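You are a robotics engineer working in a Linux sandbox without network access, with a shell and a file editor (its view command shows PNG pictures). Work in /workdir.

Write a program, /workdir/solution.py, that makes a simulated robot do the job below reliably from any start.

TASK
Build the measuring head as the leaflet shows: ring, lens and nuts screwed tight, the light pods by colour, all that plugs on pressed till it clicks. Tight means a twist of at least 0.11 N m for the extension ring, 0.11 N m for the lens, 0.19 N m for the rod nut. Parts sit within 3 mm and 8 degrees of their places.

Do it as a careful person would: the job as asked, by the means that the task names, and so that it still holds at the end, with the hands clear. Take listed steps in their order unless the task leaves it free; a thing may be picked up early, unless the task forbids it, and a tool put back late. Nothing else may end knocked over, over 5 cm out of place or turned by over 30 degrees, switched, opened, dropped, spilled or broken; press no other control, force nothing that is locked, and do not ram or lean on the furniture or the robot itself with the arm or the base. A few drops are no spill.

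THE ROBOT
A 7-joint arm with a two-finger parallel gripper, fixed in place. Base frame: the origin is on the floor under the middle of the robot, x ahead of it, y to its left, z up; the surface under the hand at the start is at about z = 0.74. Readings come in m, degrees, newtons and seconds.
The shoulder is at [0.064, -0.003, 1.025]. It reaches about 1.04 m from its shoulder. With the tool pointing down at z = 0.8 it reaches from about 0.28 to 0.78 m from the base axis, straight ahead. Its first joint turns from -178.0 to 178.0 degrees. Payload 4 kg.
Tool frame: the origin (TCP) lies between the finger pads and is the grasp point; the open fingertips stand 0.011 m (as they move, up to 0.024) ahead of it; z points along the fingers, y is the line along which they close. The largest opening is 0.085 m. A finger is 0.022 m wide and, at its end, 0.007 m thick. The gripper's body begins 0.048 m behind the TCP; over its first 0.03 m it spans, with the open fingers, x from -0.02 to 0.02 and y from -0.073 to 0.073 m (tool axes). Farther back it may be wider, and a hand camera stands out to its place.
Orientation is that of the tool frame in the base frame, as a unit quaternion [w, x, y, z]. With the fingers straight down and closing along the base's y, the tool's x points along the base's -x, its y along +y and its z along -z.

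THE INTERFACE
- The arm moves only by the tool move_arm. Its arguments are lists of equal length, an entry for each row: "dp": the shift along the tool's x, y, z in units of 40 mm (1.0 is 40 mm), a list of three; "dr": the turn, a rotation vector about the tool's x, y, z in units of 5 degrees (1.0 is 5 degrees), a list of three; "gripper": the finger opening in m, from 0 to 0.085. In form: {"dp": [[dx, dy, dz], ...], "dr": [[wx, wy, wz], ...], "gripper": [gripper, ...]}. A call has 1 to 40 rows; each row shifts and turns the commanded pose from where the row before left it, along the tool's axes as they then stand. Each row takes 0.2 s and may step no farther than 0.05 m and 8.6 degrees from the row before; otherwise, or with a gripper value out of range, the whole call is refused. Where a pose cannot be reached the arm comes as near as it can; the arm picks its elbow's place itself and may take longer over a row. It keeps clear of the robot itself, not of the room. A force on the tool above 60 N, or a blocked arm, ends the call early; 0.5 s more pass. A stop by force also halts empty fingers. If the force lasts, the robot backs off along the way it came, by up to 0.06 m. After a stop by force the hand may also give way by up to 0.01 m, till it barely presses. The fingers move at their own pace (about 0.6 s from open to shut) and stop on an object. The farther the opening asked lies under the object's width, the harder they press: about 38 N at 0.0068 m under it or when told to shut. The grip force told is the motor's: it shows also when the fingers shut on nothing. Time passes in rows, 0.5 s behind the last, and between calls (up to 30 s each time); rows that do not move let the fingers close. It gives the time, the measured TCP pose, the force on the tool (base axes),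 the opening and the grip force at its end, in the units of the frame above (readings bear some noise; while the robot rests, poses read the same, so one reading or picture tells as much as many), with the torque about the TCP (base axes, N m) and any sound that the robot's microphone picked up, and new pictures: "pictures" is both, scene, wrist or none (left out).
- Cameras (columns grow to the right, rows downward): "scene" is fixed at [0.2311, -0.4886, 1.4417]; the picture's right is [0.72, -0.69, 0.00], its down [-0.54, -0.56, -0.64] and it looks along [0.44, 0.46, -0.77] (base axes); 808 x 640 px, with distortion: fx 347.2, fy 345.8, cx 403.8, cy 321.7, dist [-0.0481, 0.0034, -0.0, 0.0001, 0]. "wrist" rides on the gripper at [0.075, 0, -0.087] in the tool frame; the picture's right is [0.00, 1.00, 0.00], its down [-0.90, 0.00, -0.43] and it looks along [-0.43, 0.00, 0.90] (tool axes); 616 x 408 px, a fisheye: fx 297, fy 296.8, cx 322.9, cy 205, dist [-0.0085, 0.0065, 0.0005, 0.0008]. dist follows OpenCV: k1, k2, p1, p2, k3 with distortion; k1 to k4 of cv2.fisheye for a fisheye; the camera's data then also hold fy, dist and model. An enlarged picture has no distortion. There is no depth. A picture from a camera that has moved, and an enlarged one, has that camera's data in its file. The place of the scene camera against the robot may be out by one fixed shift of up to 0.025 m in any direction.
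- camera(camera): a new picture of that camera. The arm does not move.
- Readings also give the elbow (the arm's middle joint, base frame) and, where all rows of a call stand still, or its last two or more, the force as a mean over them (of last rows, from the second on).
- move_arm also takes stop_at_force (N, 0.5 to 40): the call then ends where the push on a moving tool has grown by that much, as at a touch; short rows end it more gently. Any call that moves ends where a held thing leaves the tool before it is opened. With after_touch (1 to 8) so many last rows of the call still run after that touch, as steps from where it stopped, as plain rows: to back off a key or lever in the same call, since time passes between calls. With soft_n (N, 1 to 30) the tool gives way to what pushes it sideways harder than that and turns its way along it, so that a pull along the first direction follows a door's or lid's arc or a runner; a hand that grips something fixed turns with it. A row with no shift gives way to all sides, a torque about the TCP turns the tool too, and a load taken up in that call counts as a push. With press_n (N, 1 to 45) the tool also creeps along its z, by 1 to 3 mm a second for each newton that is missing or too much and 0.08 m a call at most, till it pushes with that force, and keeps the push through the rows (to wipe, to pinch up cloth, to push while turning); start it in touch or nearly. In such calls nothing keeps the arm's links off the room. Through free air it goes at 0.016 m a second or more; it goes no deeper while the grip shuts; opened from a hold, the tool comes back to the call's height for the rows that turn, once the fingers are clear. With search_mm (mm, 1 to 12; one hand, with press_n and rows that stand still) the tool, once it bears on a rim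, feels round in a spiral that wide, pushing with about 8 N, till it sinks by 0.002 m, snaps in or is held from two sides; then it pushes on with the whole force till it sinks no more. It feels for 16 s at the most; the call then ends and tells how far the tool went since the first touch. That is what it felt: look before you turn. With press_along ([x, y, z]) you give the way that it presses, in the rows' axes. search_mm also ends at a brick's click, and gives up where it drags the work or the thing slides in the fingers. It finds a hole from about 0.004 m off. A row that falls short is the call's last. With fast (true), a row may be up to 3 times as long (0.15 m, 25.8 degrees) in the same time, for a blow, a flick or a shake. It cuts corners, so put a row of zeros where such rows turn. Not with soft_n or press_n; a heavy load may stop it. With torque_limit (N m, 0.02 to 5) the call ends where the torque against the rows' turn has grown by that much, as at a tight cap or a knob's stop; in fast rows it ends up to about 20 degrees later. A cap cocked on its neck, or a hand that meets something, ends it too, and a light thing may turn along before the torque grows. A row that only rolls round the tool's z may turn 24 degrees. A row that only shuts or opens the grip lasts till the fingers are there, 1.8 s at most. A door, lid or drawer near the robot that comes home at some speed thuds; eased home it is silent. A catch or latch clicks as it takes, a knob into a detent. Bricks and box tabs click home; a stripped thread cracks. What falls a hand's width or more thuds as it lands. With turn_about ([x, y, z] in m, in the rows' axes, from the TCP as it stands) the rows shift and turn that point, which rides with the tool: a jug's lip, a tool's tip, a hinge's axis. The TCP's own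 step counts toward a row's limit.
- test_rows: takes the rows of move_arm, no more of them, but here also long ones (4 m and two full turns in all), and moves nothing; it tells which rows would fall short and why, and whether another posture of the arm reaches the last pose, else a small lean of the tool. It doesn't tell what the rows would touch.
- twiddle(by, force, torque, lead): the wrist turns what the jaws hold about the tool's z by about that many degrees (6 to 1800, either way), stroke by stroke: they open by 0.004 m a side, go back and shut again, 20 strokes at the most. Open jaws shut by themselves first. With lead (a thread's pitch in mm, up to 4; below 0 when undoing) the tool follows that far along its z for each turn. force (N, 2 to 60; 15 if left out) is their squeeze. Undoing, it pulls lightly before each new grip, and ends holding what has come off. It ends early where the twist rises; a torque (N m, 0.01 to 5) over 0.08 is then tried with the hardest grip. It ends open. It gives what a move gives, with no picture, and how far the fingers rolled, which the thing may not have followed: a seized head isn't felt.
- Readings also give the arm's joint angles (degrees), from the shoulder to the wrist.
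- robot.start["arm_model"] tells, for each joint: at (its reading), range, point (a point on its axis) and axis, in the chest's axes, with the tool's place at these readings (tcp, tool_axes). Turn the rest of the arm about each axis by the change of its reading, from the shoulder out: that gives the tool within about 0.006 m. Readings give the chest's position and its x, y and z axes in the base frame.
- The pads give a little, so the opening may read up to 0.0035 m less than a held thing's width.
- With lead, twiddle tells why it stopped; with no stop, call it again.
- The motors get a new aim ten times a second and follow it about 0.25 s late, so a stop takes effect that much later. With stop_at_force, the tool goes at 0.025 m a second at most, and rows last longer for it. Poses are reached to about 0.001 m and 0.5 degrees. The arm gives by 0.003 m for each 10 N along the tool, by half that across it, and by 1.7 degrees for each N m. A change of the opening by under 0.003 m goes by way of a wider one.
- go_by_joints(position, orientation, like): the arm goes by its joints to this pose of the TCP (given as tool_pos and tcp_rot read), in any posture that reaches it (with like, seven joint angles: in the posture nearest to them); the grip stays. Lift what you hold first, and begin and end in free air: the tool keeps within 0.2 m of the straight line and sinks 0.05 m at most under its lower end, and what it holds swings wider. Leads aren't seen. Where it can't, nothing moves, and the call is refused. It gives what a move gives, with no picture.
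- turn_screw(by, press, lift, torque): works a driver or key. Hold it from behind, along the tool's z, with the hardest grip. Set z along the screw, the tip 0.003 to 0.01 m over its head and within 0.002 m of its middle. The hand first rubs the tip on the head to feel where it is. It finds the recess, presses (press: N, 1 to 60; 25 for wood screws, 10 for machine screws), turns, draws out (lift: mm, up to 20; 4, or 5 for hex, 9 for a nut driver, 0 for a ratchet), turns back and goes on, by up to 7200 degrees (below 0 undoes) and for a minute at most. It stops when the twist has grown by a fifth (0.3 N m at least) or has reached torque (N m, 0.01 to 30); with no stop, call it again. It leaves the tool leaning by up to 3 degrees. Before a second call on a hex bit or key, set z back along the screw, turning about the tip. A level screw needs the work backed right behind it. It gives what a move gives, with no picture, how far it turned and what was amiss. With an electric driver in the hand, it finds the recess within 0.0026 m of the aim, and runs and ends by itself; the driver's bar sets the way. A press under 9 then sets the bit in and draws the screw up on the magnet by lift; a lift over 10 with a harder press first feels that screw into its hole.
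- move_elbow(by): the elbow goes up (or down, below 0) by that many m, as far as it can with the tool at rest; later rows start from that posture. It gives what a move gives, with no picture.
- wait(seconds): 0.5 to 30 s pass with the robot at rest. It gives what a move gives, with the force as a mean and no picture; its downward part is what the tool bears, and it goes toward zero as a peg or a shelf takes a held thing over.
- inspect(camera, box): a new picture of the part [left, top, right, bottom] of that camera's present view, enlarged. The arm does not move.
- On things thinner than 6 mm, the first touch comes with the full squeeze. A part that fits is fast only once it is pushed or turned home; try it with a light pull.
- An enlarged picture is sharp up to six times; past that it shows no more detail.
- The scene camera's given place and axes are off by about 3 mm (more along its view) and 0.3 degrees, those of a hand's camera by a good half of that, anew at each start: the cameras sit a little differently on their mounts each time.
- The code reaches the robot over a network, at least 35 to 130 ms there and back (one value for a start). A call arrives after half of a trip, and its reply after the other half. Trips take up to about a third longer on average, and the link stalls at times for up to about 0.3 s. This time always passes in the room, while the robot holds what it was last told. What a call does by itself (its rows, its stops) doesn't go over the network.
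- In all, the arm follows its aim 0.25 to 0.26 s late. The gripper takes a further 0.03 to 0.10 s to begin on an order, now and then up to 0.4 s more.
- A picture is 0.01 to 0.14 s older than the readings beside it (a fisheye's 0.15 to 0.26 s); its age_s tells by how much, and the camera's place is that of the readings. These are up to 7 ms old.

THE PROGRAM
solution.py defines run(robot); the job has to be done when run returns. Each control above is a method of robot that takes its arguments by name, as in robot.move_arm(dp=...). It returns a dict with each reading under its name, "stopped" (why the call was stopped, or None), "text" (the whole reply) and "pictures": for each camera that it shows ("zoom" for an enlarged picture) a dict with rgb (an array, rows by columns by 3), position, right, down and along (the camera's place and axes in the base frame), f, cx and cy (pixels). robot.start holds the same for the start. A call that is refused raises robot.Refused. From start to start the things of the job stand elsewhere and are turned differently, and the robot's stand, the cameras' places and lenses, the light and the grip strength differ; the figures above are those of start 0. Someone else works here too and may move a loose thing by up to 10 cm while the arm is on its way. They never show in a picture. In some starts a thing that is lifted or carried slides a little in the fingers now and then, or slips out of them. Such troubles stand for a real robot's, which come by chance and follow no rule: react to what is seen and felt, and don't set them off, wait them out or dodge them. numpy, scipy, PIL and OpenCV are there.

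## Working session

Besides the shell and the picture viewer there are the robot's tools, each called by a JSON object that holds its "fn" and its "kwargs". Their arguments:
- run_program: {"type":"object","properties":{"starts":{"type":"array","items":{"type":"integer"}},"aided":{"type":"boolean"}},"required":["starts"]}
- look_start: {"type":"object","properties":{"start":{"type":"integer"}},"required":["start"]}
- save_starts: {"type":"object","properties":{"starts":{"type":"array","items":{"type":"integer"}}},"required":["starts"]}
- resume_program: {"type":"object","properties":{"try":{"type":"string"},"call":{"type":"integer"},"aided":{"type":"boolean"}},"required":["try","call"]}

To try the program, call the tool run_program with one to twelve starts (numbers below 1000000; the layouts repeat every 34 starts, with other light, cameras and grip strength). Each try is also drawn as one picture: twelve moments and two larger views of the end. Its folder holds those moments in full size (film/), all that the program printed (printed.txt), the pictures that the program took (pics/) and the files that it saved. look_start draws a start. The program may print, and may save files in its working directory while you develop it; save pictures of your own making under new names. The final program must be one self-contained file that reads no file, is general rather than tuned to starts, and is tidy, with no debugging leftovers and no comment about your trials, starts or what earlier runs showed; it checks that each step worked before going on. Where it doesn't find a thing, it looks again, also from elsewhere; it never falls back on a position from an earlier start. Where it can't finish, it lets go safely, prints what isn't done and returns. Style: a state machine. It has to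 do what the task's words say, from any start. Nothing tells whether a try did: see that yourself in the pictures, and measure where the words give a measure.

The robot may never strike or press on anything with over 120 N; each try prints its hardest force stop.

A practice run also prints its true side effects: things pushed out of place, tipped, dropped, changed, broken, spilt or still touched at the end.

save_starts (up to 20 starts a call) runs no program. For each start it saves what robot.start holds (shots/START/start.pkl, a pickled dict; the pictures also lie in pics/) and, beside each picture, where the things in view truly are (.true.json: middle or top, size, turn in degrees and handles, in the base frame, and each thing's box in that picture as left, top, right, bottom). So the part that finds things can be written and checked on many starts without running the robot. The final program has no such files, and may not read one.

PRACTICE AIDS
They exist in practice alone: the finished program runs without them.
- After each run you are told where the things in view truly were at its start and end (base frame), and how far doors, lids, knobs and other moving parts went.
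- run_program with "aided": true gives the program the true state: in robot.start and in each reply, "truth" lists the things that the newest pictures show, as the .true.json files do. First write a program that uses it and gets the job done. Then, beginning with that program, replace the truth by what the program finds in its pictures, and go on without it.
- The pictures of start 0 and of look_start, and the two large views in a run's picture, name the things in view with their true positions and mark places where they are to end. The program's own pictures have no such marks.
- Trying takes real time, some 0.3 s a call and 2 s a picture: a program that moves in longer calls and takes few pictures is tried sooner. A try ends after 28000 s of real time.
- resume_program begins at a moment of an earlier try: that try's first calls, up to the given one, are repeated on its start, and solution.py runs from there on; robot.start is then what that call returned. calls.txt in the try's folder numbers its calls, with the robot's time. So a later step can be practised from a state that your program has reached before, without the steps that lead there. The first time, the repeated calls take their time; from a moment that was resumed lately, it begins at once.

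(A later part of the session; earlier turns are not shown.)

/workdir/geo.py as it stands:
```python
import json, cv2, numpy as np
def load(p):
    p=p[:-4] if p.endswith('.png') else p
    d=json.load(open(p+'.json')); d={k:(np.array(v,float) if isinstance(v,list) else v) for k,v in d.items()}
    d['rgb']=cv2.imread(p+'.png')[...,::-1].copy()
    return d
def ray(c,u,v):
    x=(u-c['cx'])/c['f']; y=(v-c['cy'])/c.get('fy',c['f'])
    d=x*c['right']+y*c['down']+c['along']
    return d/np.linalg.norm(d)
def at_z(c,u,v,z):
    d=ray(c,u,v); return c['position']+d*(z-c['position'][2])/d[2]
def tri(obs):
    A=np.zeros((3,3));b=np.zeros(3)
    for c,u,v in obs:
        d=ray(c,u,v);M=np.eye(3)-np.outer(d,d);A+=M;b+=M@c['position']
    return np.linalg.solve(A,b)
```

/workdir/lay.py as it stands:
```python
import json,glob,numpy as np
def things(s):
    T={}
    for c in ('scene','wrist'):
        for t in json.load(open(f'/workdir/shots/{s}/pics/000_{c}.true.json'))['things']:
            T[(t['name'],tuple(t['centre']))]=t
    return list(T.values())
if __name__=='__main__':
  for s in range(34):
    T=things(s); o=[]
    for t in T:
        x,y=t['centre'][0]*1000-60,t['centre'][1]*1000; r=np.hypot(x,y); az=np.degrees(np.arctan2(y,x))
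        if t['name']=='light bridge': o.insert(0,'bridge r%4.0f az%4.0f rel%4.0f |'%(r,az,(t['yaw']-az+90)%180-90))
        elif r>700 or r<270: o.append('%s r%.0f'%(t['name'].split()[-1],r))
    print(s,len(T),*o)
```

```bash
cd /workdir; cat src/f_arm.py src/g_bench.py; cat devlog.py
```

```text
# ---------------------------------------------------------------- moving the arm

class Stopped(Exception):
    """A move that was meant to be free ended early."""


def between(start, end, share):
    pose = start @ turn(*share * rotation_vector(inverse(start) @ end))
    pose[:3, 3] = start[:3, 3] + share * (end[:3, 3] - start[:3, 3])
    return pose


def apart(one, other):
    """The distance and the angle between two poses."""
    change = inverse(one) @ other
    return np.linalg.norm(change[:3, 3]), np.linalg.norm(rotation_vector(change))


def curve(*stations):
    """Poses, each a row's step from the last, through stations given in polar form."""
    poses = []
    for start, end in zip(stations, stations[1:]):
        change = np.subtract(end, start)
        length = np.linalg.norm([np.radians(change[0]) * max(start[1], end[1]), *change[1:3]])
        count = int(np.ceil(max(length / 40, (abs(change[0] + change[3]) + np.linalg.norm(change[4:])) / 8)))
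        poses += [within_reach(from_polar(*(start + change * (k + 1) / count))) for k in range(count)]
    return poses


class Arm:
    """Moves to poses in the base frame, and takes pictures of given places."""

    def __init__(self, robot):
        self.robot = robot
        self.lens = robot.start["pictures"].get("wrist") or robot.camera(camera="wrist")["pictures"]["wrist"]
        self.mount_error = np.zeros(6)
        self.camera_offsets = []
        self.grip = 1000 * min(robot.start["width"], 0.085)
        self.clicked = False
        self.note(robot.start)

    def note(self, reply):
        """Takes in a reply. Tells why the call was stopped, or None."""
        w, x, y, z = reply["tcp_rot"]
        self.pose = shift(*np.asarray(reply["tool_pos"]) * 1000)
        self.pose[:3, :3] = Rotation.from_quat([x, y, z, w]).as_matrix()
        self.width, self.squeeze, self.joints = 1000 * reply["width"], reply["gripper_force"], reply["joint angles"]
        self.clicked |= any(sound in str(reply.get("heard")) for sound in ("snap", "click"))
        return reply["stopped"]

    @property
    def station(self):
        """The pose in polar form, with the roll counted the way that the wrist has turned."""
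        station = polar(self.pose)
        station[3] = self.joints[6] + wrap(station[3] - self.joints[6])
        return station

    def move(self, *waypoints, step=45.0, rest=0, **options):
        """Goes through the waypoints on straight lines. Tells why it was stopped, or None."""
        poses = [self.pose]
        for goal in waypoints:
            start = poses[-1]
            count = int(np.ceil(max(*np.divide(apart(start, goal), (step, 8.4)), 1e-9)))
            poses += [between(start, goal, (k + 1) / count) for k in range(count)]
        moves = [inverse(a) @ b for a, b in zip(poses, poses[1:])] + [np.eye(4)] * rest
        for first in range(0, len(moves), 40):
            rows = moves[first:first + 40]
            stopped = self.note(self.robot.move_arm(
                dp=[np.round(row[:3, 3] / 40, 7).tolist() for row in rows],
                dr=[np.round(rotation_vector(row) / 5, 7).tolist() for row in rows],
                gripper=[float(self.grip) / 1000] * len(rows), **options))
            if stopped:
                return stopped
        return None

    def go(self, *waypoints, **options):
        """A move that has to run to its end."""
        stopped = self.move(*waypoints, **options)
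        if stopped:
            raise Stopped(stopped)

    def settle(self, goal, within=0.5, tries=5):
        """Corrects what the readings show to be left of the way to a pose in free air."""
        for _ in range(tries):
            left, angle = apart(self.pose, goal)
            if gap(self.pose, goal) < within and left < 2 * within and angle < 1.0:
                break
            self.go(between(self.pose, goal, 0.7 if left < 3 else 0.9), rest=1)

    def lower(self, goal, force=6):
        """Goes down slowly. Tells whether it touched something on the way."""
        return self.move(goal, step=20, stop_at_force=force)

    def press(self, force, rows=5, **options):
        """Pushes straight down with this force."""
        return self.move(rest=rows, press_n=float(force), press_along=(-self.pose[2, :3]).tolist(), **options)

        self.grip = float(np.clip(opening, 0, WIDEST))
        self.move(rest=1)

    def twiddle(self, by, torque, lead):
        stopped = self.note(self.robot.twiddle(by=by, force=15, torque=torque, lead=lead))
        self.grip = min(self.width, WIDEST) if self.squeeze < 3 else 0.0
        return stopped

    def unfold(self):
        """Rises clear of the bench and brings the elbow up."""
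        angle, away, z = polar(self.pose)[:3]
        self.go(within_reach(shift(z=max(0.0, 1110 - z)) @ self.pose))
        for away, roll in ((420, 90), (300, 90), (300, 0), (420, -90)):
            if self.joints[1] > -10 and abs(self.joints[2]) < 75:
                break
            goal = from_polar(angle, away, 1110, roll)
            x, y, z, w = Rotation.from_matrix(goal[:3, :3]).as_quat().tolist()
            try:
                self.note(self.robot.go_by_joints(position=(goal[:3, 3] / 1000).tolist(), orientation=[w, x, y, z],
                                                  like=[float(angle), 10, 0, 85, 0, 85, roll]))
            except self.robot.Refused:
                self.go(*curve(self.station, polar(goal)))

    def look(self, point, size):
        """An enlarged picture that takes in about this many mm round a point."""
        seen = apply(inverse(self.pose @ MOUNT), point)
        aside = np.hypot(*seen[:2]) + 1e-9
        angle = np.arctan2(aside, seen[2])
        bent = angle * np.polyval([*self.lens["dist"][::-1], 1.0], angle ** 2)
        middle = np.array([self.lens["cx"], self.lens["cy"]]) + self.lens["f"] * bent * seen[:2] / aside
        half = max(45.0, self.lens["f"] * np.arctan2(size / 2, np.linalg.norm(seen)))
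        limit = np.array(self.lens["rgb"].shape[1::-1])
        middle = np.clip(middle, 10, limit - 10)
        box = [*np.maximum(middle - half, 0), *np.minimum(middle + half, limit)]
        picture = self.robot.inspect(camera="wrist", box=[int(v) for v in box])["pictures"]["zoom"]
        camera = camera_pose(picture)
        self.camera_offsets.append((camera @ inverse(MOUNT) - self.pose)[:3, 3])
        return View(picture, shift(*-np.median(self.camera_offsets, 0)) @ camera, self.width, self.mount_error)


# ---------------------------------------------------------------- what is known of the bench

def over(top, pose, points):
    """How far the points lie outside the outline of a flat top; below 0 inside."""
    return replace(top, z0=-np.inf, z1=np.inf).distance(apply(inverse(pose), points))


class Bench:
    """Where the fixtures and the parts are."""
    SEARCH_ORDER = ("bridge", "camera", "lens", "filter", "driver", "nut", "ring", "laser", "red pod", "green pod",
                    "blue pod", "tube", "white pod")

    def __init__(self, plate, tint):
        self.plate, self.tint = plate, tint
        self.leaflet = self.rack = self.held = None
        self.loose, self.mounted, self.last_seen = [], [], {}

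    def fixtures(self):
        known = [(PLATE, self.plate), (RACK, self.rack), *((t.part.shape, t.pose) for t in self.mounted)]
        if self.leaflet is not None:
            known.append(((LEAFLET,), self.leaflet @ LEAFLET_LEAN))
        return [(shape, pose) for shape, pose in known if pose is not None]

    def supports(self):
        """The flat tops that parts can rest on, from the highest down, each with its pose."""
        tops = [(t.part.body, t.pose) for t in self.mounted if t.kind == "bridge"]
        tops += [(PLATE_SLAB[0], self.plate), (RACK_SLAB[0], self.rack), (BENCH, self.plate)]
        return [(top, pose) for top, pose in tops if pose is not None]

    def admits(self, points):
        return over(BENCH, self.plate, points) < -12

    def missing(self):
        """The kinds of which not all parts are accounted for."""
        kinds = [t.kind for t in self.loose + self.mounted + [self.held] if t]
        return [kind for kind, part in PARTS.items() if kinds.count(kind) < part.count]

    def prepare(self, view):
        view.maps = colour_maps(view, self.tint)
        for shape, pose in self.fixtures():
            view.blind(shape, pose, 6.0 if LEAFLET in shape else 1.0)
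        if self.held:
            view.blind(self.held.part.shape, self.held.pose, 2.0)
        return view

    def footholds(self, kind, view):
        """The points on the supports near which the view has the colour of this kind."""
        part = PARTS[kind]
        supports = self.supports()[-1 if part.key == "grey" or kind == "bridge" else 0:]

        def admits(pixels):
            return np.any([view.open_to(pixels, pose[2, 3] + top.z1 + 3, lambda points: over(top, pose, points) < margin)
                           for top, pose in supports for margin in [-12 if top is BENCH else 3]], 0)

        for pixel in spots(view, part.key, bounds(part.shape).width, 0.1, admits):
            for top, pose in supports:
                level = pose[2, 3] + top.z1
                point = np.array([*view.on_level(pixel, level + min(middle_of(part.shape)[2], 20))[:2], level])
                if over(top, pose, point) < 8:
                    yield point
                if over(top, pose, point) < -8:
                    break

    def racked_tubes(self, view):
        shape = PARTS["tube"].shape
        for x in RACK_PINS if self.rack is not None else ():
            pose = self.rack @ shift(x, 0, RACK_SLAB[0].z1)
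            if view.shows(apply(pose, [[0, 0, 25.0], [0, 0, 70.0]])).all():
                pose = snap(shape, pose, view, 7, 0)
                yield Thing("tube", pose, edge_score(shape, pose, view))

    def search(self, views):
        """Looks for the missing parts in these views: first for plain upright ones, then for all."""
        for least, count in ((0.42, 1), (0.25, 4)):
            for kind in self.SEARCH_ORDER:
                if kind == "tube" and kind in self.missing():
                    self.adopt([thing for view in views for thing in self.racked_tubes(view)], 0.42, views)
                if kind in self.missing():
                    self.adopt([thing for view in views for point in self.footholds(kind, view)
                                for thing in guesses(kind, point, view, rests_of(PARTS[kind])[:count])], least, views)

    def has_room(self, thing):
        """Whether a thing can be there: on the bench, and neither in another one nor on a fitting or a seat's ring."""
        foot = np.array([*thing.middle[:2], lowest(thing.part.shape, thing.pose)])
        fittings = [(solid, self.plate) for solid in PLATE_TABS + PLATE_FITTINGS]
        fittings += [(Disc(8, 9, 16, "", x, y), t.pose) for t in self.mounted if t.kind == "bridge" for x, y in POD_PINS]
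        return (self.admits(foot) and not any(overlap(thing, other) for other in self.loose + self.mounted)
                and all(solid.distance(apply(inverse(pose), foot + [0, 0, 2])) > 2 for solid, pose in fittings))

    def adopt(self, things, least, views):
        """Takes the best of these things. Spare ones are kept till a nearer look tells which are true."""
        for thing in sorted(things, key=lambda thing: -thing.score):
            if thing.score > (least if thing.kind in self.missing() else max(least, 0.45)) and self.has_room(thing):
                self.loose.append(thing)
                for view in views:
                    view.blind(thing.part.shape, thing.pose, 2.5)

    def forget(self, thing):
        self.loose.remove(thing)
        self.last_seen[thing.kind] = thing.middle

    def refresh(self, view):
        """Checks the loose parts that a view shows, and looks for those that are missing."""
        self.prepare(view)
        for thing in sorted(self.loose, key=lambda thing: view.depth(thing.middle)):
            shape = thing.part.shape
            if view.shows(apply(thing.pose, skin_of(shape))).mean() > 0.9 and view.scale(thing.middle) > 1:
                pose = snap(shape, thing.pose, view, 4.5, 5 if thing.has_yaw else 0)
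                thing.score = max(judged(thing.kind, pose, view).score, edge_score(shape, pose, view) - 0.15)
                if thing.score < 0.28:
                    self.forget(thing)
                    continue
                thing.pose = pose
            view.blind(shape, thing.pose, 2.0)
        self.search([view])

np.set_printoptions(suppress=True,precision=2,linewidth=200)
_L=open('log.txt','w')
def log(*a): print(*a,file=_L,flush=True)
def state(arm,tag=''):
    r=arm.reply; extra={k:v for k,v in r.items() if k not in ('text','time','tool_pos','tcp_rot','contact_force','wrist_torque','width','gripper_force','joint angles','elbow','chest position','chest axes','truth','pictures','arm_model',"joints allow a turn about the tool's z of") and v is not None}
    log(tag,'t',r['time'],arm.pose[:3,3],'lean %.1f'%(180-lean_of(arm.pose)),'F',arm.force,'T',r['wrist_torque'],'w %.1f'%arm.width,r['gripper_force'],extra or '')
```

```bash
cd /workdir; cat src/h_plan.py; cat p6.py dev.py
```

```text
# ---------------------------------------------------------------- planning grasps and ways

GAP = 4.5  # between each open pad and the part
TILTS = (0, 10, 15, 20, 25, 30, 37, 45, 53, 60)
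OFF_CENTRE = (0, 4, 7, 10, 14, 18)  # how far a part in a tight place may sit from the pads' middle


@lru_cache(maxsize=1)
def leaflet_skin():
    """Points round the leaflet, with a margin, and under its side edges, where its stand is."""
    sheet = apply(LEAFLET_LEAN, bounds((LEAFLET,), 7.0).skin(11))
    sides = sheet[np.abs(sheet[:, 0]) > LEAFLET.length / 2]
    return np.vstack([sheet] + [sides - [0, 0, drop] for drop in range(15, 260, 15)])


class Room:
    """What the hand and its load have to keep clear of."""

    def __init__(self, bench, without=()):
        self.plate = bench.plate
        known = [(shape, pose) for shape, pose in bench.fixtures() if LEAFLET not in shape]
        known += [(t.part.shape, t.pose) for t in bench.loose if t not in without]
        known += [((replace(t.part.body, z0=-70),), t.pose) for t in bench.mounted if t.kind == "bridge"]
        points = np.vstack([apply(bench.leaflet, leaflet_skin())] + [apply(pose, skin_of(shape)) for shape, pose in known])
        self.points = points[points[:, 2] > TABLE + 1.5]

    def clearance(self, shape, pose, most):
        """The distance of a shape from all things and from the wall, up to the most that matters."""
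        box = apply(pose, bounds(shape).corners())
        points = self.points[((self.points > box.min(0) - most) & (self.points < box.max(0) + most)).all(1)]
        points = apply(inverse(pose), points)
        wall = WALL - apply(inverse(self.plate) @ pose, corners_of(shape))[:, 1].max()
        return min([most, wall] + [solid.distance(points).min() for solid in solids(shape) if len(points)])

    def is_free(self, tool, carried, margin):
        """Whether the shapes that go with the tool are well above the table and clear of all things."""
        return all(lowest(shape, tool @ held) > TABLE + 56 + margin and self.clearance(shape, tool @ held, margin) >= margin
                   for shape, held in carried)

    def way_up(self, tool, carried, least=0):
        """Poses from the tool's straight up to where it is free to travel."""
        poses = [tool]
        for lift in range(10, 400, 10):
            if lift > least and self.is_free(poses[-1], carried, 22):
                break
            poses.append(within_reach(shift(z=lift) @ tool))
        return poses

    def route(self, start, goal, carried, extra=0.0):
        """The lowest free way from a station to a pose, both in free air."""
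        end = polar(goal)
        for z in [*np.arange(max(start[2], end[2]) + extra, 1110, 30), max(start[2], 1110)]:
            for most in (1000, 620, 500, 400):
                stations = [np.array([at[0], min(at[1], away), z, *at[3:]])
                            for at, away in ((start, 1000), (start, most), (end, most), (end, 1000))]
                if all(self.is_free(pose, carried, 16) for pose in curve(*stations)):
                    return curve(start, *stations, end)
        return curve(start, *stations, end)

    def hand_cost(self, tool, opening, lift):
        """How awkward a pose is for the hand, which comes down to it from this high. Infinite if it cannot."""
        shape = hand_shape(round(opening))
        if (not reachable(tool) or not reachable(shift(z=lift) @ tool) or lowest(shape[4:], tool) < TABLE + 6
                or self.clearance(shape, tool, 2) < 1.8):
            return np.inf
        return abs(polar(tool)[3]) / 60 - self.clearance(shape, shift(z=6) @ tool, 9)

    def free_spots(self, shape, near, lane=()):
        """Roomy points on the table, in easy reach, to set a part down on."""
        grid = apply(self.plate, [[x, y, 0] for x in range(-520, 521, 20) for y in range(-200, 301, 20)])
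        away = np.hypot(*(grid - SHOULDER)[:, :2].T)
        space = cKDTree(np.vstack([self.points, *lane])[:, :2]).query(grid[:, :2])[0] - radius_of(shape)
        fine = (away > 340) & (away < 640) & (space > 20) & (over(BENCH, self.plate, grid) < -radius_of(shape) - 45)
        merit = np.minimum(space, 65) - 0.04 * np.linalg.norm(grid - near, axis=1) - 0.05 * np.abs(away - 480)
        found = []
        for point in grid[fine][np.argsort(-merit[fine])]:
            if len(found) < 4 and all(np.linalg.norm(point - other) > 60 for other in found):
                found.append(point)
        return found


@dataclass
class Grasp:
    """How a thing is taken, and what for: to mount it, or to stand or lay it on the table."""
    thing: Thing
    tool: np.ndarray
    held: np.ndarray  # the part's pose in the tool frame
    width: float
    purpose: str
    lane: tuple = ()  # points to keep away from when it is set down

    @property
    def opening(self):
        return min(self.width + 2 * GAP, WIDEST)


@dataclass
class Drag:
    """How the bridge is drawn nearer, with the shut fingers in its middle hole."""
    thing: Thing
    tool: np.ndarray
    way: np.ndarray
    opening: float = 0.0


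@lru_cache(maxsize=2000)
def pad_places(kind, axes, floors):
    """The part's width between the pads and, for each way off centre, its pose in the tool frame with most of the
    pads on it.

    axes is the part's rotation in the tool frame. floors holds pairs of an upward direction (tool x and z) and
    the height above the part's lowest point that the fingertips keep; the present one comes first."""
    body = PARTS[kind].body
    local = np.eye(4)
    local[:3, :3] = Rotation.from_matrix(np.reshape(axes, (3, 3))).as_matrix()
    local = local @ shift(z=-(body.z0 + body.z1) / 2)
    corners = apply(local, body.corners())
    width = np.ptp(corners[:, 1])
    across = np.cross([0, 1, 0], local[:3, 2])
    half = 3.0 if isinstance(body, Disc) else np.ptp(corners @ across) / 2
    face = np.array([a * across + b * (body.z1 - body.z0) * local[:3, 2]
                     for a in np.linspace(-half, half, int(half / 2) + 4) for b in np.linspace(-0.48, 0.48, 12)])[:, ::2]
    tips = np.stack(np.meshgrid(np.arange(-30, 30.1), np.arange(-30, 30, 0.5)), -1).reshape(-1, 2)
    for up, floor in floors:
        foot = (apply(local, corners_of(PARTS[kind].shape))[:, ::2] @ up).min()
        tips = tips[tips @ up - 11 * abs(up[0]) >= foot + floor - 0.01]
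    offsets = face - tips[:, None]
    covered = ramp(np.abs(offsets[..., 0]), 11, 9) * ramp(np.abs(offsets[..., 1] + 18.5), 18.5, 17.5)
    share = covered.mean(1)
    if width > WIDEST - 2 * GAP or share.max(initial=0) < 0.01:
        return width, {}
    level = np.array([floors[0][0][1], -floors[0][0][0]])
    centre = covered @ face / (covered.sum(1, keepdims=True) + 1e-9)
    merit = np.log(share + 1e-9) - 0.02 * np.abs(centre @ level) - 0.004 * np.abs(centre - tips)[:, 0] - 0.001 * tips[:, 1]
    best, places = merit.argmax(), {}
    for off in (side * size for size in OFF_CENTRE for side in (-1, 1)):
        fits = (np.abs((tips - tips[best]) @ level - off) < 0.6) & (share > 0.55 * share[best])
        if fits.any():
            x, z = tips[fits][merit[fits].argmax()]
            places[off] = shift(-x, 0, fingertip(width) - z) @ local
    return width, places


def grasps(thing, purpose, yaws, tilt, off):
    """The grasps at these yaws, so tilted and so far off centre, that can serve the purpose."""
    part = thing.part
    for yaw in yaws:
        turned = turn(z=yaw) @ DOWN @ turn(y=tilt)
        pose = thing.pose
        if not part.period:
            closing = turned[:3, 1] @ pose[:3, :3]
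            pose = pose @ turn(z=np.degrees(np.arctan2(-closing[0], closing[1])))
        axes = turned[:3, :3].T @ pose[:3, :3]
        up, floor = axes[::2, 2], 2.5 if thing.lying else part.floor
        if purpose == "lay":
            up, floor = np.array([up[1], -up[0]]) * np.sign(up[0] + 1e-9), 2.5
        if -up[1] > np.cos(np.radians(tilt_allowed(part, purpose) + 1)):
            floors = tuple((tuple(np.round(u, 3)), f) for u, f in ((turned[2, :3:2], min(part.floor, 2.5)), (up, floor)))
            width, places = pad_places(thing.kind, tuple(np.round(axes, 3).flat), floors)
            yield from (Grasp(thing, pose @ inverse(places[k]), places[k], width, purpose) for k in {off, -off} & set(places))


def tilt_allowed(part, purpose):
    return 60 if purpose != "mount" else 26 if part.joint == "slide" else 3


def goals_for(part, purpose, seat, spots):
    """The poses in which a part may be put down, in groups by preference."""
    if purpose == "mount":
        return [[seat @ turn(z=yaw) for yaw in range(0, 360, part.period or 15)]]
    if purpose == "stand":
        return [[standing(*spot, yaw) for yaw in range(0, 360, 20)] for spot in spots]
    return [[resting(part.shape, ON_END @ turn(z=spin), azimuth(spot) + side, spot)
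             for side in (-90, 90) for spin in range(0, 360, 90)] for spot in spots]


def best_goal(room, grasp, goals):
    """The goal at which the hand has most room, or None."""
    part = grasp.thing.part
    lift = part.entry + 40 if grasp.purpose == "mount" else 90
    for group in goals:
        tools = [(goal @ inverse(grasp.held), goal) for goal in group]
        costs = [(room.hand_cost(tool, grasp.opening, lift), goal) for tool, goal in tools
                 if tilt_of(tool) < tilt_allowed(part, grasp.purpose) + 2 and abs(tool[2, 1]) < 0.2]
        cost, goal = min(costs, key=lambda pair: pair[0], default=(np.inf, None))
        if np.isfinite(cost):
            return goal
    return None


def best_grasp(room, thing, purpose, goals=None):
    """The plainest grasp that has room, both where the thing is and at one of the goals. Else None."""
    if thing.lying:
        yaws = np.degrees(np.arctan2(thing.pose[1, 2], thing.pose[0, 2])) + np.array([0, 180])
    else:
        yaws = yaw_of(thing.pose if thing.has_yaw else room.plate) + np.arange(0, 360, 90 if thing.has_yaw else 15)
    plainest = 45 if thing.lying == (purpose != "lay") and lean_of(thing.pose) > 45 else 0
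    heavy = thing.kind == "bridge" and not plainest
    styles = [(size, off) for size in TILTS for off in OFF_CENTRE
              if not (heavy and size > 25) and not (off and (heavy or purpose == "mount"))]
    placeable = {}
    for size, off in sorted(styles, key=lambda style: abs(style[0] - plainest) + 2.2 * style[1]):
        options = [(room.hand_cost(grasp.tool, grasp.opening, 90), grasp)
                   for tilt in {size, -size} for grasp in grasps(thing, purpose, yaws, tilt, off)]
        for cost, grasp in sorted(options, key=lambda pair: pair[0]):
            key = np.round(grasp.held, 2).tobytes()
            if np.isfinite(cost) and key not in placeable:
                placeable[key] = goals is None or best_goal(room, grasp, goals) is not None
            if np.isfinite(cost) and placeable[key]:
                return grasp
    return None


def plan_aside(bench, things, lane=()):
    """A grasp that brings the first possible of these things to a free spot: upright, or else a step nearer to that."""
    for thing in things:
        room = Room(bench, [thing])
        spots = room.free_spots(thing.part.shape, thing.middle, lane)
        for purpose in ("stand", "lay") if lean_of(thing.pose) > 45 else ("stand",):
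            grasp = best_grasp(room, thing, purpose, goals_for(thing.part, purpose, None, spots))
            if grasp:
                return replace(grasp, lane=lane)
    return None


def neighbours(bench, shape, pose, within, but=()):
    """The loose things near a shape, the nearest first."""
    def distance(thing):
        return bounds(shape).distance(apply(inverse(pose) @ thing.pose, skin_of(thing.part.shape))).min()
    return sorted((thing for thing in bench.loose if thing not in but and distance(thing) < within), key=distance)


def plan_drag(bench, bridge):
    """Draws the bridge to where it can be taken, along the best lane; first clears that lane."""
    shape, fixed, lanes = bridge.part.shape, Room(bench, bench.loose), []
    least = fixed.clearance(shape, bridge.pose, 10) - 0.5
    for angle in azimuth(bridge.middle) + np.arange(-60, 61, 15):
        poses = [bridge.pose]
        while len(poses) < 24:
            poses.append(shift(*-15 * heading(angle)) @ poses[-1])
            if fixed.clearance(shape, poses[-1], 10) < least or not bench.admits(apply(poses[-1], corners_of(shape))).all():
                break
            if len(poses) > 3 and best_grasp(fixed, Thing("bridge", poses[-3]), "mount"):
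                blockers = [t for t in bench.loose if any(t in neighbours(bench, shape, p, 10, [bridge]) for p in poses[1:])]
                lanes.append((len(blockers) + len(poses) / 20, angle, poses, blockers))
                break
    for _, angle, poses, blockers in sorted(lanes, key=lambda lane: lane[0]):
        way = (poses[-1] - poses[0])[:3, 3] - 9 * heading(angle)
        if blockers:
            task = plan_aside(bench, blockers, tuple(apply(pose, skin_of(shape)) for pose in poses))
        else:
            room, low = Room(bench, [bridge]), shift(*bridge.pose[:3, 3] - 3 * heading(angle) + [0, 0, 2.5])
            tools = [low @ turn(z=angle) @ DOWN @ turn(y=tilt) @ shift(11, 0, -fingertip(0)) for tilt in TILTS[:-1]]
            task = next((Drag(bridge, tool, way) for tool in tools
                         if all(np.isfinite(room.hand_cost(shift(*k * way) @ tool, 0, 70)) for k in (0, 0.5, 1))), None)
        if task:
            return task
    return None


def next_task(bench, kind, seat):
    """What to take hold of next to get a part of this kind onto its seat. None if nothing helps."""
    part = PARTS[kind]
    things = sorted((thing for thing in bench.loose if thing.kind == kind), key=lambda thing: gap(thing.pose, seat))
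    strays = [t for t in bench.loose if t not in things[:1] and over(PLATE_SLAB[0], bench.plate, t.middle) < 0]
    task = plan_aside(bench, strays) if things else None
    for thing in things:
        task = task or best_grasp(Room(bench, [thing]), thing, "mount", goals_for(part, "mount", seat, ()))
    if task or not things:
        return task
    if not best_grasp(Room(bench, things[:1]), Thing(kind, seat), "mount"):
        return plan_aside(bench, neighbours(bench, part.shape, seat, 120))
    task = plan_aside(bench, things)
    if not task and kind == "bridge" and not best_grasp(Room(bench, bench.loose), things[0], "mount"):
        task = plan_drag(bench, things[0])
    return task or plan_aside(bench, neighbours(bench, part.shape, things[0].pose, 120, things[:1]))
from dev import *
PL=pickle.load(open('plates.pkl','rb')); FX=pickle.load(open('fix.pkl','rb'))
import os
def bench_of(s):
    f=f'b{s}.pkl'; P,tint=PL[s]; b=Bench(P,tint); b.leaflet,b.rack=FX[s]
    if not os.path.exists(f):
        vs=views_of(f'runs/019_start{s}')[:10]
        for v in vs: b.prepare(v)
        b.search(vs); pickle.dump([(t.kind,t.pose,t.score) for t in b.loose],open(f,'wb'))
    b.loose=[Thing(*t) for t in pickle.load(open(f,'rb'))]; return b
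def dry(b,verbose=True):
    steps=[(k,b.plate@p) for k,p in STEPS]+[(n+' pod',b.plate@shift(x,y,92)) for n,(x,y) in zip(POD_COLOURS,POD_PINS)]
    out=[]; n=0
    while steps and n<40:
        kind,seat=steps[0]; t=time.time(); task=next_task(b,kind,seat); n+=1
        if task is None: out.append(f'FAIL {kind}'); b.loose=[x for x in b.loose if x is not next((y for y in b.loose if y.kind==kind),None)]; b.mounted.append(Thing(kind,steps.pop(0)[1])); continue
        th=task.thing
        if isinstance(task,Drag):
            th.pose=shift(*task.way*(1-9/np.linalg.norm(task.way)))@th.pose; out.append('DRAG %.0f t%.0f (%.1fs)'%(np.linalg.norm(task.way),tilt_of(task.tool),time.time()-t)); continue
        b.loose.remove(th); room=Room(b)
        goal=best_goal(room,task,goals_for(th.part,task.purpose,seat,room.free_spots(th.part.shape,th.middle,task.lane)))
        tool=goal@inverse(task.held); carried=[(hand_shape(round(task.width)),np.eye(4)),(th.part.shape,task.held)]
        up=room.way_up(task.tool,carried); dn=room.way_up(tool,carried,th.part.entry+10); r=room.route(polar(up[-1]),dn[-1],carried)
        if task.purpose!='mount' or tilt_of(task.tool)>1 or verbose: out.append('%s:%s x%.0f t%.0f/%.0f c%.0f/%.0f z%.0f n%d (%.1fs)'%(th.kind,task.purpose,apply(task.held,middle_of(th.part.shape))[0],tilt_of(task.tool),tilt_of(tool),room.clearance(hand_shape(round(task.opening)),shift(z=6)@task.tool,20),room.clearance(hand_shape(round(task.opening)),shift(z=6)@tool,20),max(p[2,3] for p in r)-TABLE,len(r),time.time()-t))
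        th.pose=goal
        if task.purpose=='mount': b.mounted.append(th); steps.pop(0)
        else: b.loose.append(th)
    return out
if __name__=='__main__':
  for s in [int(a) for a in sys.argv[1:]]:
    b=bench_of(s); print(s,len(b.loose),b.missing(),' | '.join(dry(b,s==34)),flush=True)
import glob, json, pickle, sys, time
exec(''.join(open(f).read() for f in sorted(glob.glob('/workdir/src/[a-z]_*.py'))))
from geo import load
np.set_printoptions(suppress=True,precision=2,linewidth=170)
def overlay(view,things,gamma=0.7,count=30):
    im=(255*(view.rgb[...,::-1]/255.)**gamma).astype(np.uint8).copy()
    for shape,pose in things:
        P,_=visible_edges(shape,pose,view,count)
        for p in view.project(apply(pose,P)): cv2.circle(im,(int(p[0]*16),int(p[1]*16)),18,(255,0,255),-1,cv2.LINE_AA,4)
    return im
def grid(ims,cols,out,scale=1.0):
    ims=[cv2.resize(i,None,fx=scale,fy=scale,interpolation=cv2.INTER_AREA) for i in ims]; ims+=[ims[0]*0]*(-len(ims)%cols)
    cv2.imwrite(out,np.vstack([np.hstack(ims[k:k+cols]) for k in range(0,len(ims),cols)]))
from lay import things as lay_things
NAMES={'camera':'camera','extension ring':'ring','lens':'lens','filter':'filter','line laser':'laser','light driver':'driver','spacer tube':'tube','rod nut':'nut','light pod':'pod','light bridge':'bridge'}
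def view_of(f,opening=85,me=np.zeros(6)):
    p=load(f); return View(p,camera_pose(p),opening,me)
def views_of(d): return [view_of(f) for f in sorted(glob.glob(d+'/pics/*zoom.png'))]
def truth_of(s):
    return [(NAMES[t['name']],standing(1000*t['centre'][0],1000*t['centre'][1],1000*t['foot_top_z'][0],t['yaw']),t['tilt']) for t in lay_things(s%34)]
SURV=[34,35,39,42,45,48,51,55,58,63,65]
```

```bash
cd /workdir; cat xm.py | head -120; echo ------; cat x1.py | head -60; echo -----; cat c1.py | head -70; cat p1.py p2.py | head -60
```

```text
MOUNT2=np.array([-0.88,-0.3,1.77,-0.07,-0.15,0.12])
NAMES={'camera':'camera','extension ring':'ring','lens':'lens','filter':'filter','line laser':'laser','light driver':'driver','spacer tube':'tube','rod nut':'nut','light pod':'pod','light bridge':'bridge'}
def truth(arm,kind):
    r=arm.robot.camera(camera='scene')
    return [standing(1000*t['centre'][0],1000*t['centre'][1],1000*t['foot_top_z'][0],t['yaw']) for t in r['truth'] if NAMES.get(t['name'])==kind]
def tlog(arm,kind):
    r=arm.robot.camera(camera='scene')
    log('  truth',[(t['centre'],t['yaw'],t['tilt'],t['foot_top_z']) for t in r['truth'] if NAMES.get(t['name'])==kind])
def fine(arm,goal,tol=0.45,tries=6):
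    cmd=goal.copy()
    for k in range(tries):
        arm.move(cmd,rest=2)
        e=(arm.pose-goal)[:3,3]

        if np.hypot(*e[:2])<tol and abs(e[2])<1: break
        cmd=shift(*-0.7*e)@cmd
def travel(arm,goal,z=950):
    a=arm.aim.copy(); a[2,3]=max(z,a[2,3]) ; arm.move(a)
    b=goal.copy(); b[2,3]=max(z,goal[2,3])
    arm.move(*arm.arc(b),goal,rest=3)
def locate(arm,shape,guess,yaw,box=False,size=90,h=90):
    c=guess[:3,3]
    travel(arm,tool_pose(c+[0,0,h],yaw))
    v=arm.look(c+[0,0,10],size)
    p=align(shape,guess,[v],[3,3,0,0,0,4 if box else 0])
    p,share=fit(shape,p,[v],[1,1,0,0,0,1 if box else 0])
    log('locate',guess[:3,3],p[:3,3],yaw_of(p),share)
    return p
def pick(arm,kind,yaw,width,tipz,k=0,box=False,squeeze=8,guess=None):
    g=truth(arm,kind)[k] if guess is None else guess
    if box: yaw=yaw_of(g)+box*round((yaw-yaw_of(g))/box)
    arm.grip=min(85,width+18)
    p=locate(arm,SHAPES[kind],g,yaw,box)
    if box: yaw=yaw_of(p)+box*round((yaw-yaw_of(p))/box)
    goal=tool_pose(p[:3,3]+[0,0,tipz+fingertip(width)],yaw)
    arm.move(shift(z=6)@goal); state(arm,'near')
    fine(arm,goal,0.7); state(arm,'at')
    arm.set_grip(width-squeeze); arm.move(rest=2); state(arm,'shut')
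    held=inverse(arm.pose)@p
    log('held0',held[:3,3],rotation_vector(held@DOWN))
    held[1,3]=0
    inhand(arm,kind,held,box)
    arm.move(shift(z=80)@goal,rest=3); state(arm,'lifted')
    inhand(arm,kind,held,box)
    return held
def inhand(arm,kind,held,box):
    p=arm.pose@held
    v=arm.look(apply(p,[0,0,10]),70)
    p=v.tool@held
    q,share=fit(SHAPES[kind],p,[v],[1,1,0,0,0,1 if box else 0])
    h=inverse(v.tool)@q
    log('  inhand',h[:3,3],rotation_vector(inverse(held)@h),share)
    return h
def plate_pose(arm):
    p=standing(489.53,-198.1,740,-90)
    travel(arm,tool_pose(p[:3,3]+[0,0,190],0))
    vs=[arm.look(p[:3,3]+[0,0,15],s) for s in (260,130)]
    p,share=fit(PLATE_FITTINGS,p,vs,[1,1,0,0,0,1]); log('plate',p[:3,3],yaw_of(p),share)
    return p

PLATE2=standing(489.53,-198.07,740,-90)
def begin(robot):
    arm=Arm(robot); arm.mount_error[:]=MOUNT2; arm.camera_offsets+=[np.array([-0.1,0.85,0])]
    return arm
def seat_tool(seat,held,yaw):
    t=tool_pose([0,0,0],yaw); t[:3,3]=seat[:3,3]-apply(t,held[:3,3]); return t
def plug(arm,kind,held,seat,yaw,lift,forces=(5,15,25),box=False):
    best=seat_tool(seat,held,yaw) if not box else min((seat@turn(z=a)@inverse(held) for a in range(0,360,box)),key=lambda t:abs(wrap(yaw_of(t)-yaw)))
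    travel(arm,shift(z=lift+8)@best)
    h=inhand(arm,kind,held,box)
    best=best@held@inverse(h)
    fine(arm,shift(z=lift)@best)
    for f in forces:
        arm.move(rest=4,press_n=f); state(arm,'press%d over seat %.1f'%(f,arm.pose[2,3]-best[2,3]))
    return best
def leave(arm,kind,width):
    arm.set_grip(width+10); arm.move(shift(z=70)@arm.pose,rest=3); tlog(arm,kind)
def screw(arm,kind,torque):
    for k in range(3):
        arm.note(arm.robot.twiddle(by=1800,force=15,torque=torque,lead=1.0)); state(arm,'twiddle'); tlog(arm,kind)
        if arm.reply['stopped']: break
------
def run(robot):
    arm=Arm(robot)
    def pose(az,r=520,z=1060): return tool_pose(SHOULDER*[1,1,0]+r*heading(az)+[0,0,z],az+90)
    arm.move(shift(z=1110-arm.pose[2,3])@arm.pose)
    arm.unfold(pose(azimuth(arm.pose[:3,3]),420,1110)); log(arm.reply['joint angles'],arm.reply['time'])
    for az in (84,56,28,0,-28,-56):
        arm.move(*arm.arc(pose(az-4)),rest=2); log(az,arm.reply['joint angles'],arm.reply['time'])
        for r,size in ((400,440),(740,520)):
            arm.look(SHOULDER*[1,1,0]+r*heading(az)+[0,0,TABLE],size)
-----
from dev import *
import collections
def paint(shape,pose,view,px):
    back=inverse(pose); eye=apply(back,view.eye); way=apply(back,view.on_level(px,TABLE-50))-eye
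    depth=np.full(px.shape[:-1],np.inf); lab=np.full(px.shape[:-1],-1)
    for k,s in enumerate(shape):
        a,b=s.span(eye,way,-0.01*(k+1))
        hit=(a<b)&(a<depth); depth[hit]=a[hit]; lab[hit]=k
    return lab
F=collections.defaultdict(list)
for s in SURV:
    vs=views_of(f'runs/019_start{s}'); T=truth_of(s); tabs=[]
    for v in vs:
        lg=np.log(cv2.GaussianBlur(v.rgb.astype(np.float32),(0,0),0.7)+8)
        f=np.stack([lg[...,0]-lg[...,1],lg[...,1]-lg[...,2],np.log(np.exp(lg).mean(2))],2)
        for i,(kind,p,tilt) in enumerate(T):
            c=v.project(p[:3,3]); sc=v.scale(p[:3,3])
            if tilt or not v.inside(c,50) or sc<0.9 or not v.shows(p[None,:3,3])[0]: continue
            R=int(sc*(110 if kind=='bridge' else 60 if kind=='tube' else 45)); g=np.stack(np.meshgrid(np.arange(-R,R),np.arange(-R,R)),-1)+np.rint(c)
            lab=paint(SHAPES[kind],p,v,g); val=lookup(f,g); ok=v.inside(g)
            tab=np.median(val[(lab<0)&ok],0)
            if kind!='tube': tabs.append(tab)
            else: continue
            name=kind
            if kind=='pod':
                m=np.median(val[lab==0]-tab,0); name+='_'+('red' if m[0]>0.4 else 'blue' if m[1]<-0.4 else 'green' if m[0]<-0.35 else 'white')
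            for k,sol in enumerate(SHAPES[kind]):
                m=cv2.erode((lab==k).astype(np.uint8),np.ones((3,3)))>0
                if (m&ok).any(): F[(name,k if kind not in('driver','bridge') else sol.colour,sol.colour)].append(val[m&ok]-tab)
            m=cv2.dilate((lab>=0).astype(np.uint8),np.ones((5,5)))==0; m&=cv2.dilate((lab>=0).astype(np.uint8),np.ones((13,13)))>0
            F[('around',0,'')].append(val[m&ok]-tab)
    print(s,np.median(tabs,0),np.std(tabs,0))
for k in sorted(F,key=str):
    x=np.vstack(F[k]); print(k,len(x),*[np.percentile(x[:,j],[10,50,90]) for j in range(3)])
from dev import *
SLAB_PLAIN=(PLATE_SLAB[0],)+PLATE_FITTINGS[:2]
def find_plate(views,tint):
    best=[]
    for v in views:
        m=colour_maps(v,tint); g=m[...,1]
        for px in spots(v,g,110,0.4):
            c=v.on_level(px,TABLE+12)
            if not 250<np.hypot(*(c-SHOULDER)[:2])<800: continue
            s,p=max((best_by_colour(SLAB_PLAIN[:1],standing(c[0],c[1],TABLE,a)@shift(y=12),v,m,35) for a in range(0,180,10)),key=lambda t:t[0])
            if s>0.6:
                o=[]
                for q in (p,p@shift(y=-12)@turn(z=180)@shift(y=12)):
                    q=align(PLATE,q,[v],[8,8,0,0,0,7],pitch=2); q=align(PLATE,q,[v],[2,2,0,0,0,1.5],pitch=0.7)
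                    o.append((edge_score(PLATE_FITTINGS[:4],q,v),edge_score(PLATE,q,v),q))
                o.sort(key=lambda t:-t[0]); best.append((s*o[0][1],s,o[0][0],o[1][0],o[0][2]))
    return sorted(best,key=lambda t:-t[0])
ims=[]; PL={}
for s in SURV:
    t=time.time(); vs=views_of(f'runs/019_start{s}'); tint=table_tint(vs[2:10])
    b=find_plate(vs,tint); print(s,tint,[(np.round(x[:4],2).tolist(),x[4][:2,3].round(0).tolist(),round(yaw_of(x[4]),1)) for x in b[:3]],round(time.time()-t,1))
    P=b[0][4]; PL[s]=(P,tint)
    gx,gy=np.meshgrid(np.arange(-700,700,2.5),np.arange(550,-250,-2.5)); W=apply(P,np.stack([gx,gy,0*gx],-1))
    im=np.zeros(gx.shape+(3,),np.uint8); q=np.zeros(gx.shape)
    for v in vs:
        px=v.project(W).astype(np.float32); ok=v.inside(px)&(v.depth(W)>50); w=ok/np.linalg.norm(W-v.eye,axis=2)
        r=cv2.remap(v.rgb[...,::-1],px[...,0],px[...,1],cv2.INTER_LINEAR); im[w>q]=r[w>q]; q=np.maximum(q,w)
    for x in range(-600,700,200):
        for y in range(-200,600,100): cv2.circle(im,(int((x+700)/2.5),int((550-y)/2.5)),2,(0,0,255),-1)
    ims.append(im)
pickle.dump(PL,open('plates.pkl','wb')); grid(ims,3,'v/a.png')
from dev import *
PL=pickle.load(open('plates.pkl','rb')); ims=[]; OUT={}
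for s in SURV:
    t=time.time(); vs=views_of(f'runs/019_start{s}')[:10]; P,tint=PL[s]
    for v in vs: v.maps=colour_maps(v,tint)
    sc,L=find_leaflet(vs,P); t1=time.time()-t
    def admits(pt):
        q=apply(inverse(P),pt); return BENCH.distance(q*[1,1,0])<=0
    for v in vs:
        v.blind([LEAFLET],L@LEAFLET_LEAN,8); v.blind(PLATE,P,2)
    R=find_rack(vs,admits); OUT[s]=(L,R[1])
    print(s,round(sc,2),(inverse(P)@L)[:2,3],round(yaw_of(inverse(P)@L),1),'rack',round(R[0],2),(inverse(P)@R[1])[:2,3],[(inverse(R[1])@p)[:2,3] for k,p,_ in truth_of(s) if k=='tube'],round(t1,1),round(time.time()-t,1))
pickle.dump(OUT,open('fix.pkl','wb'))
```

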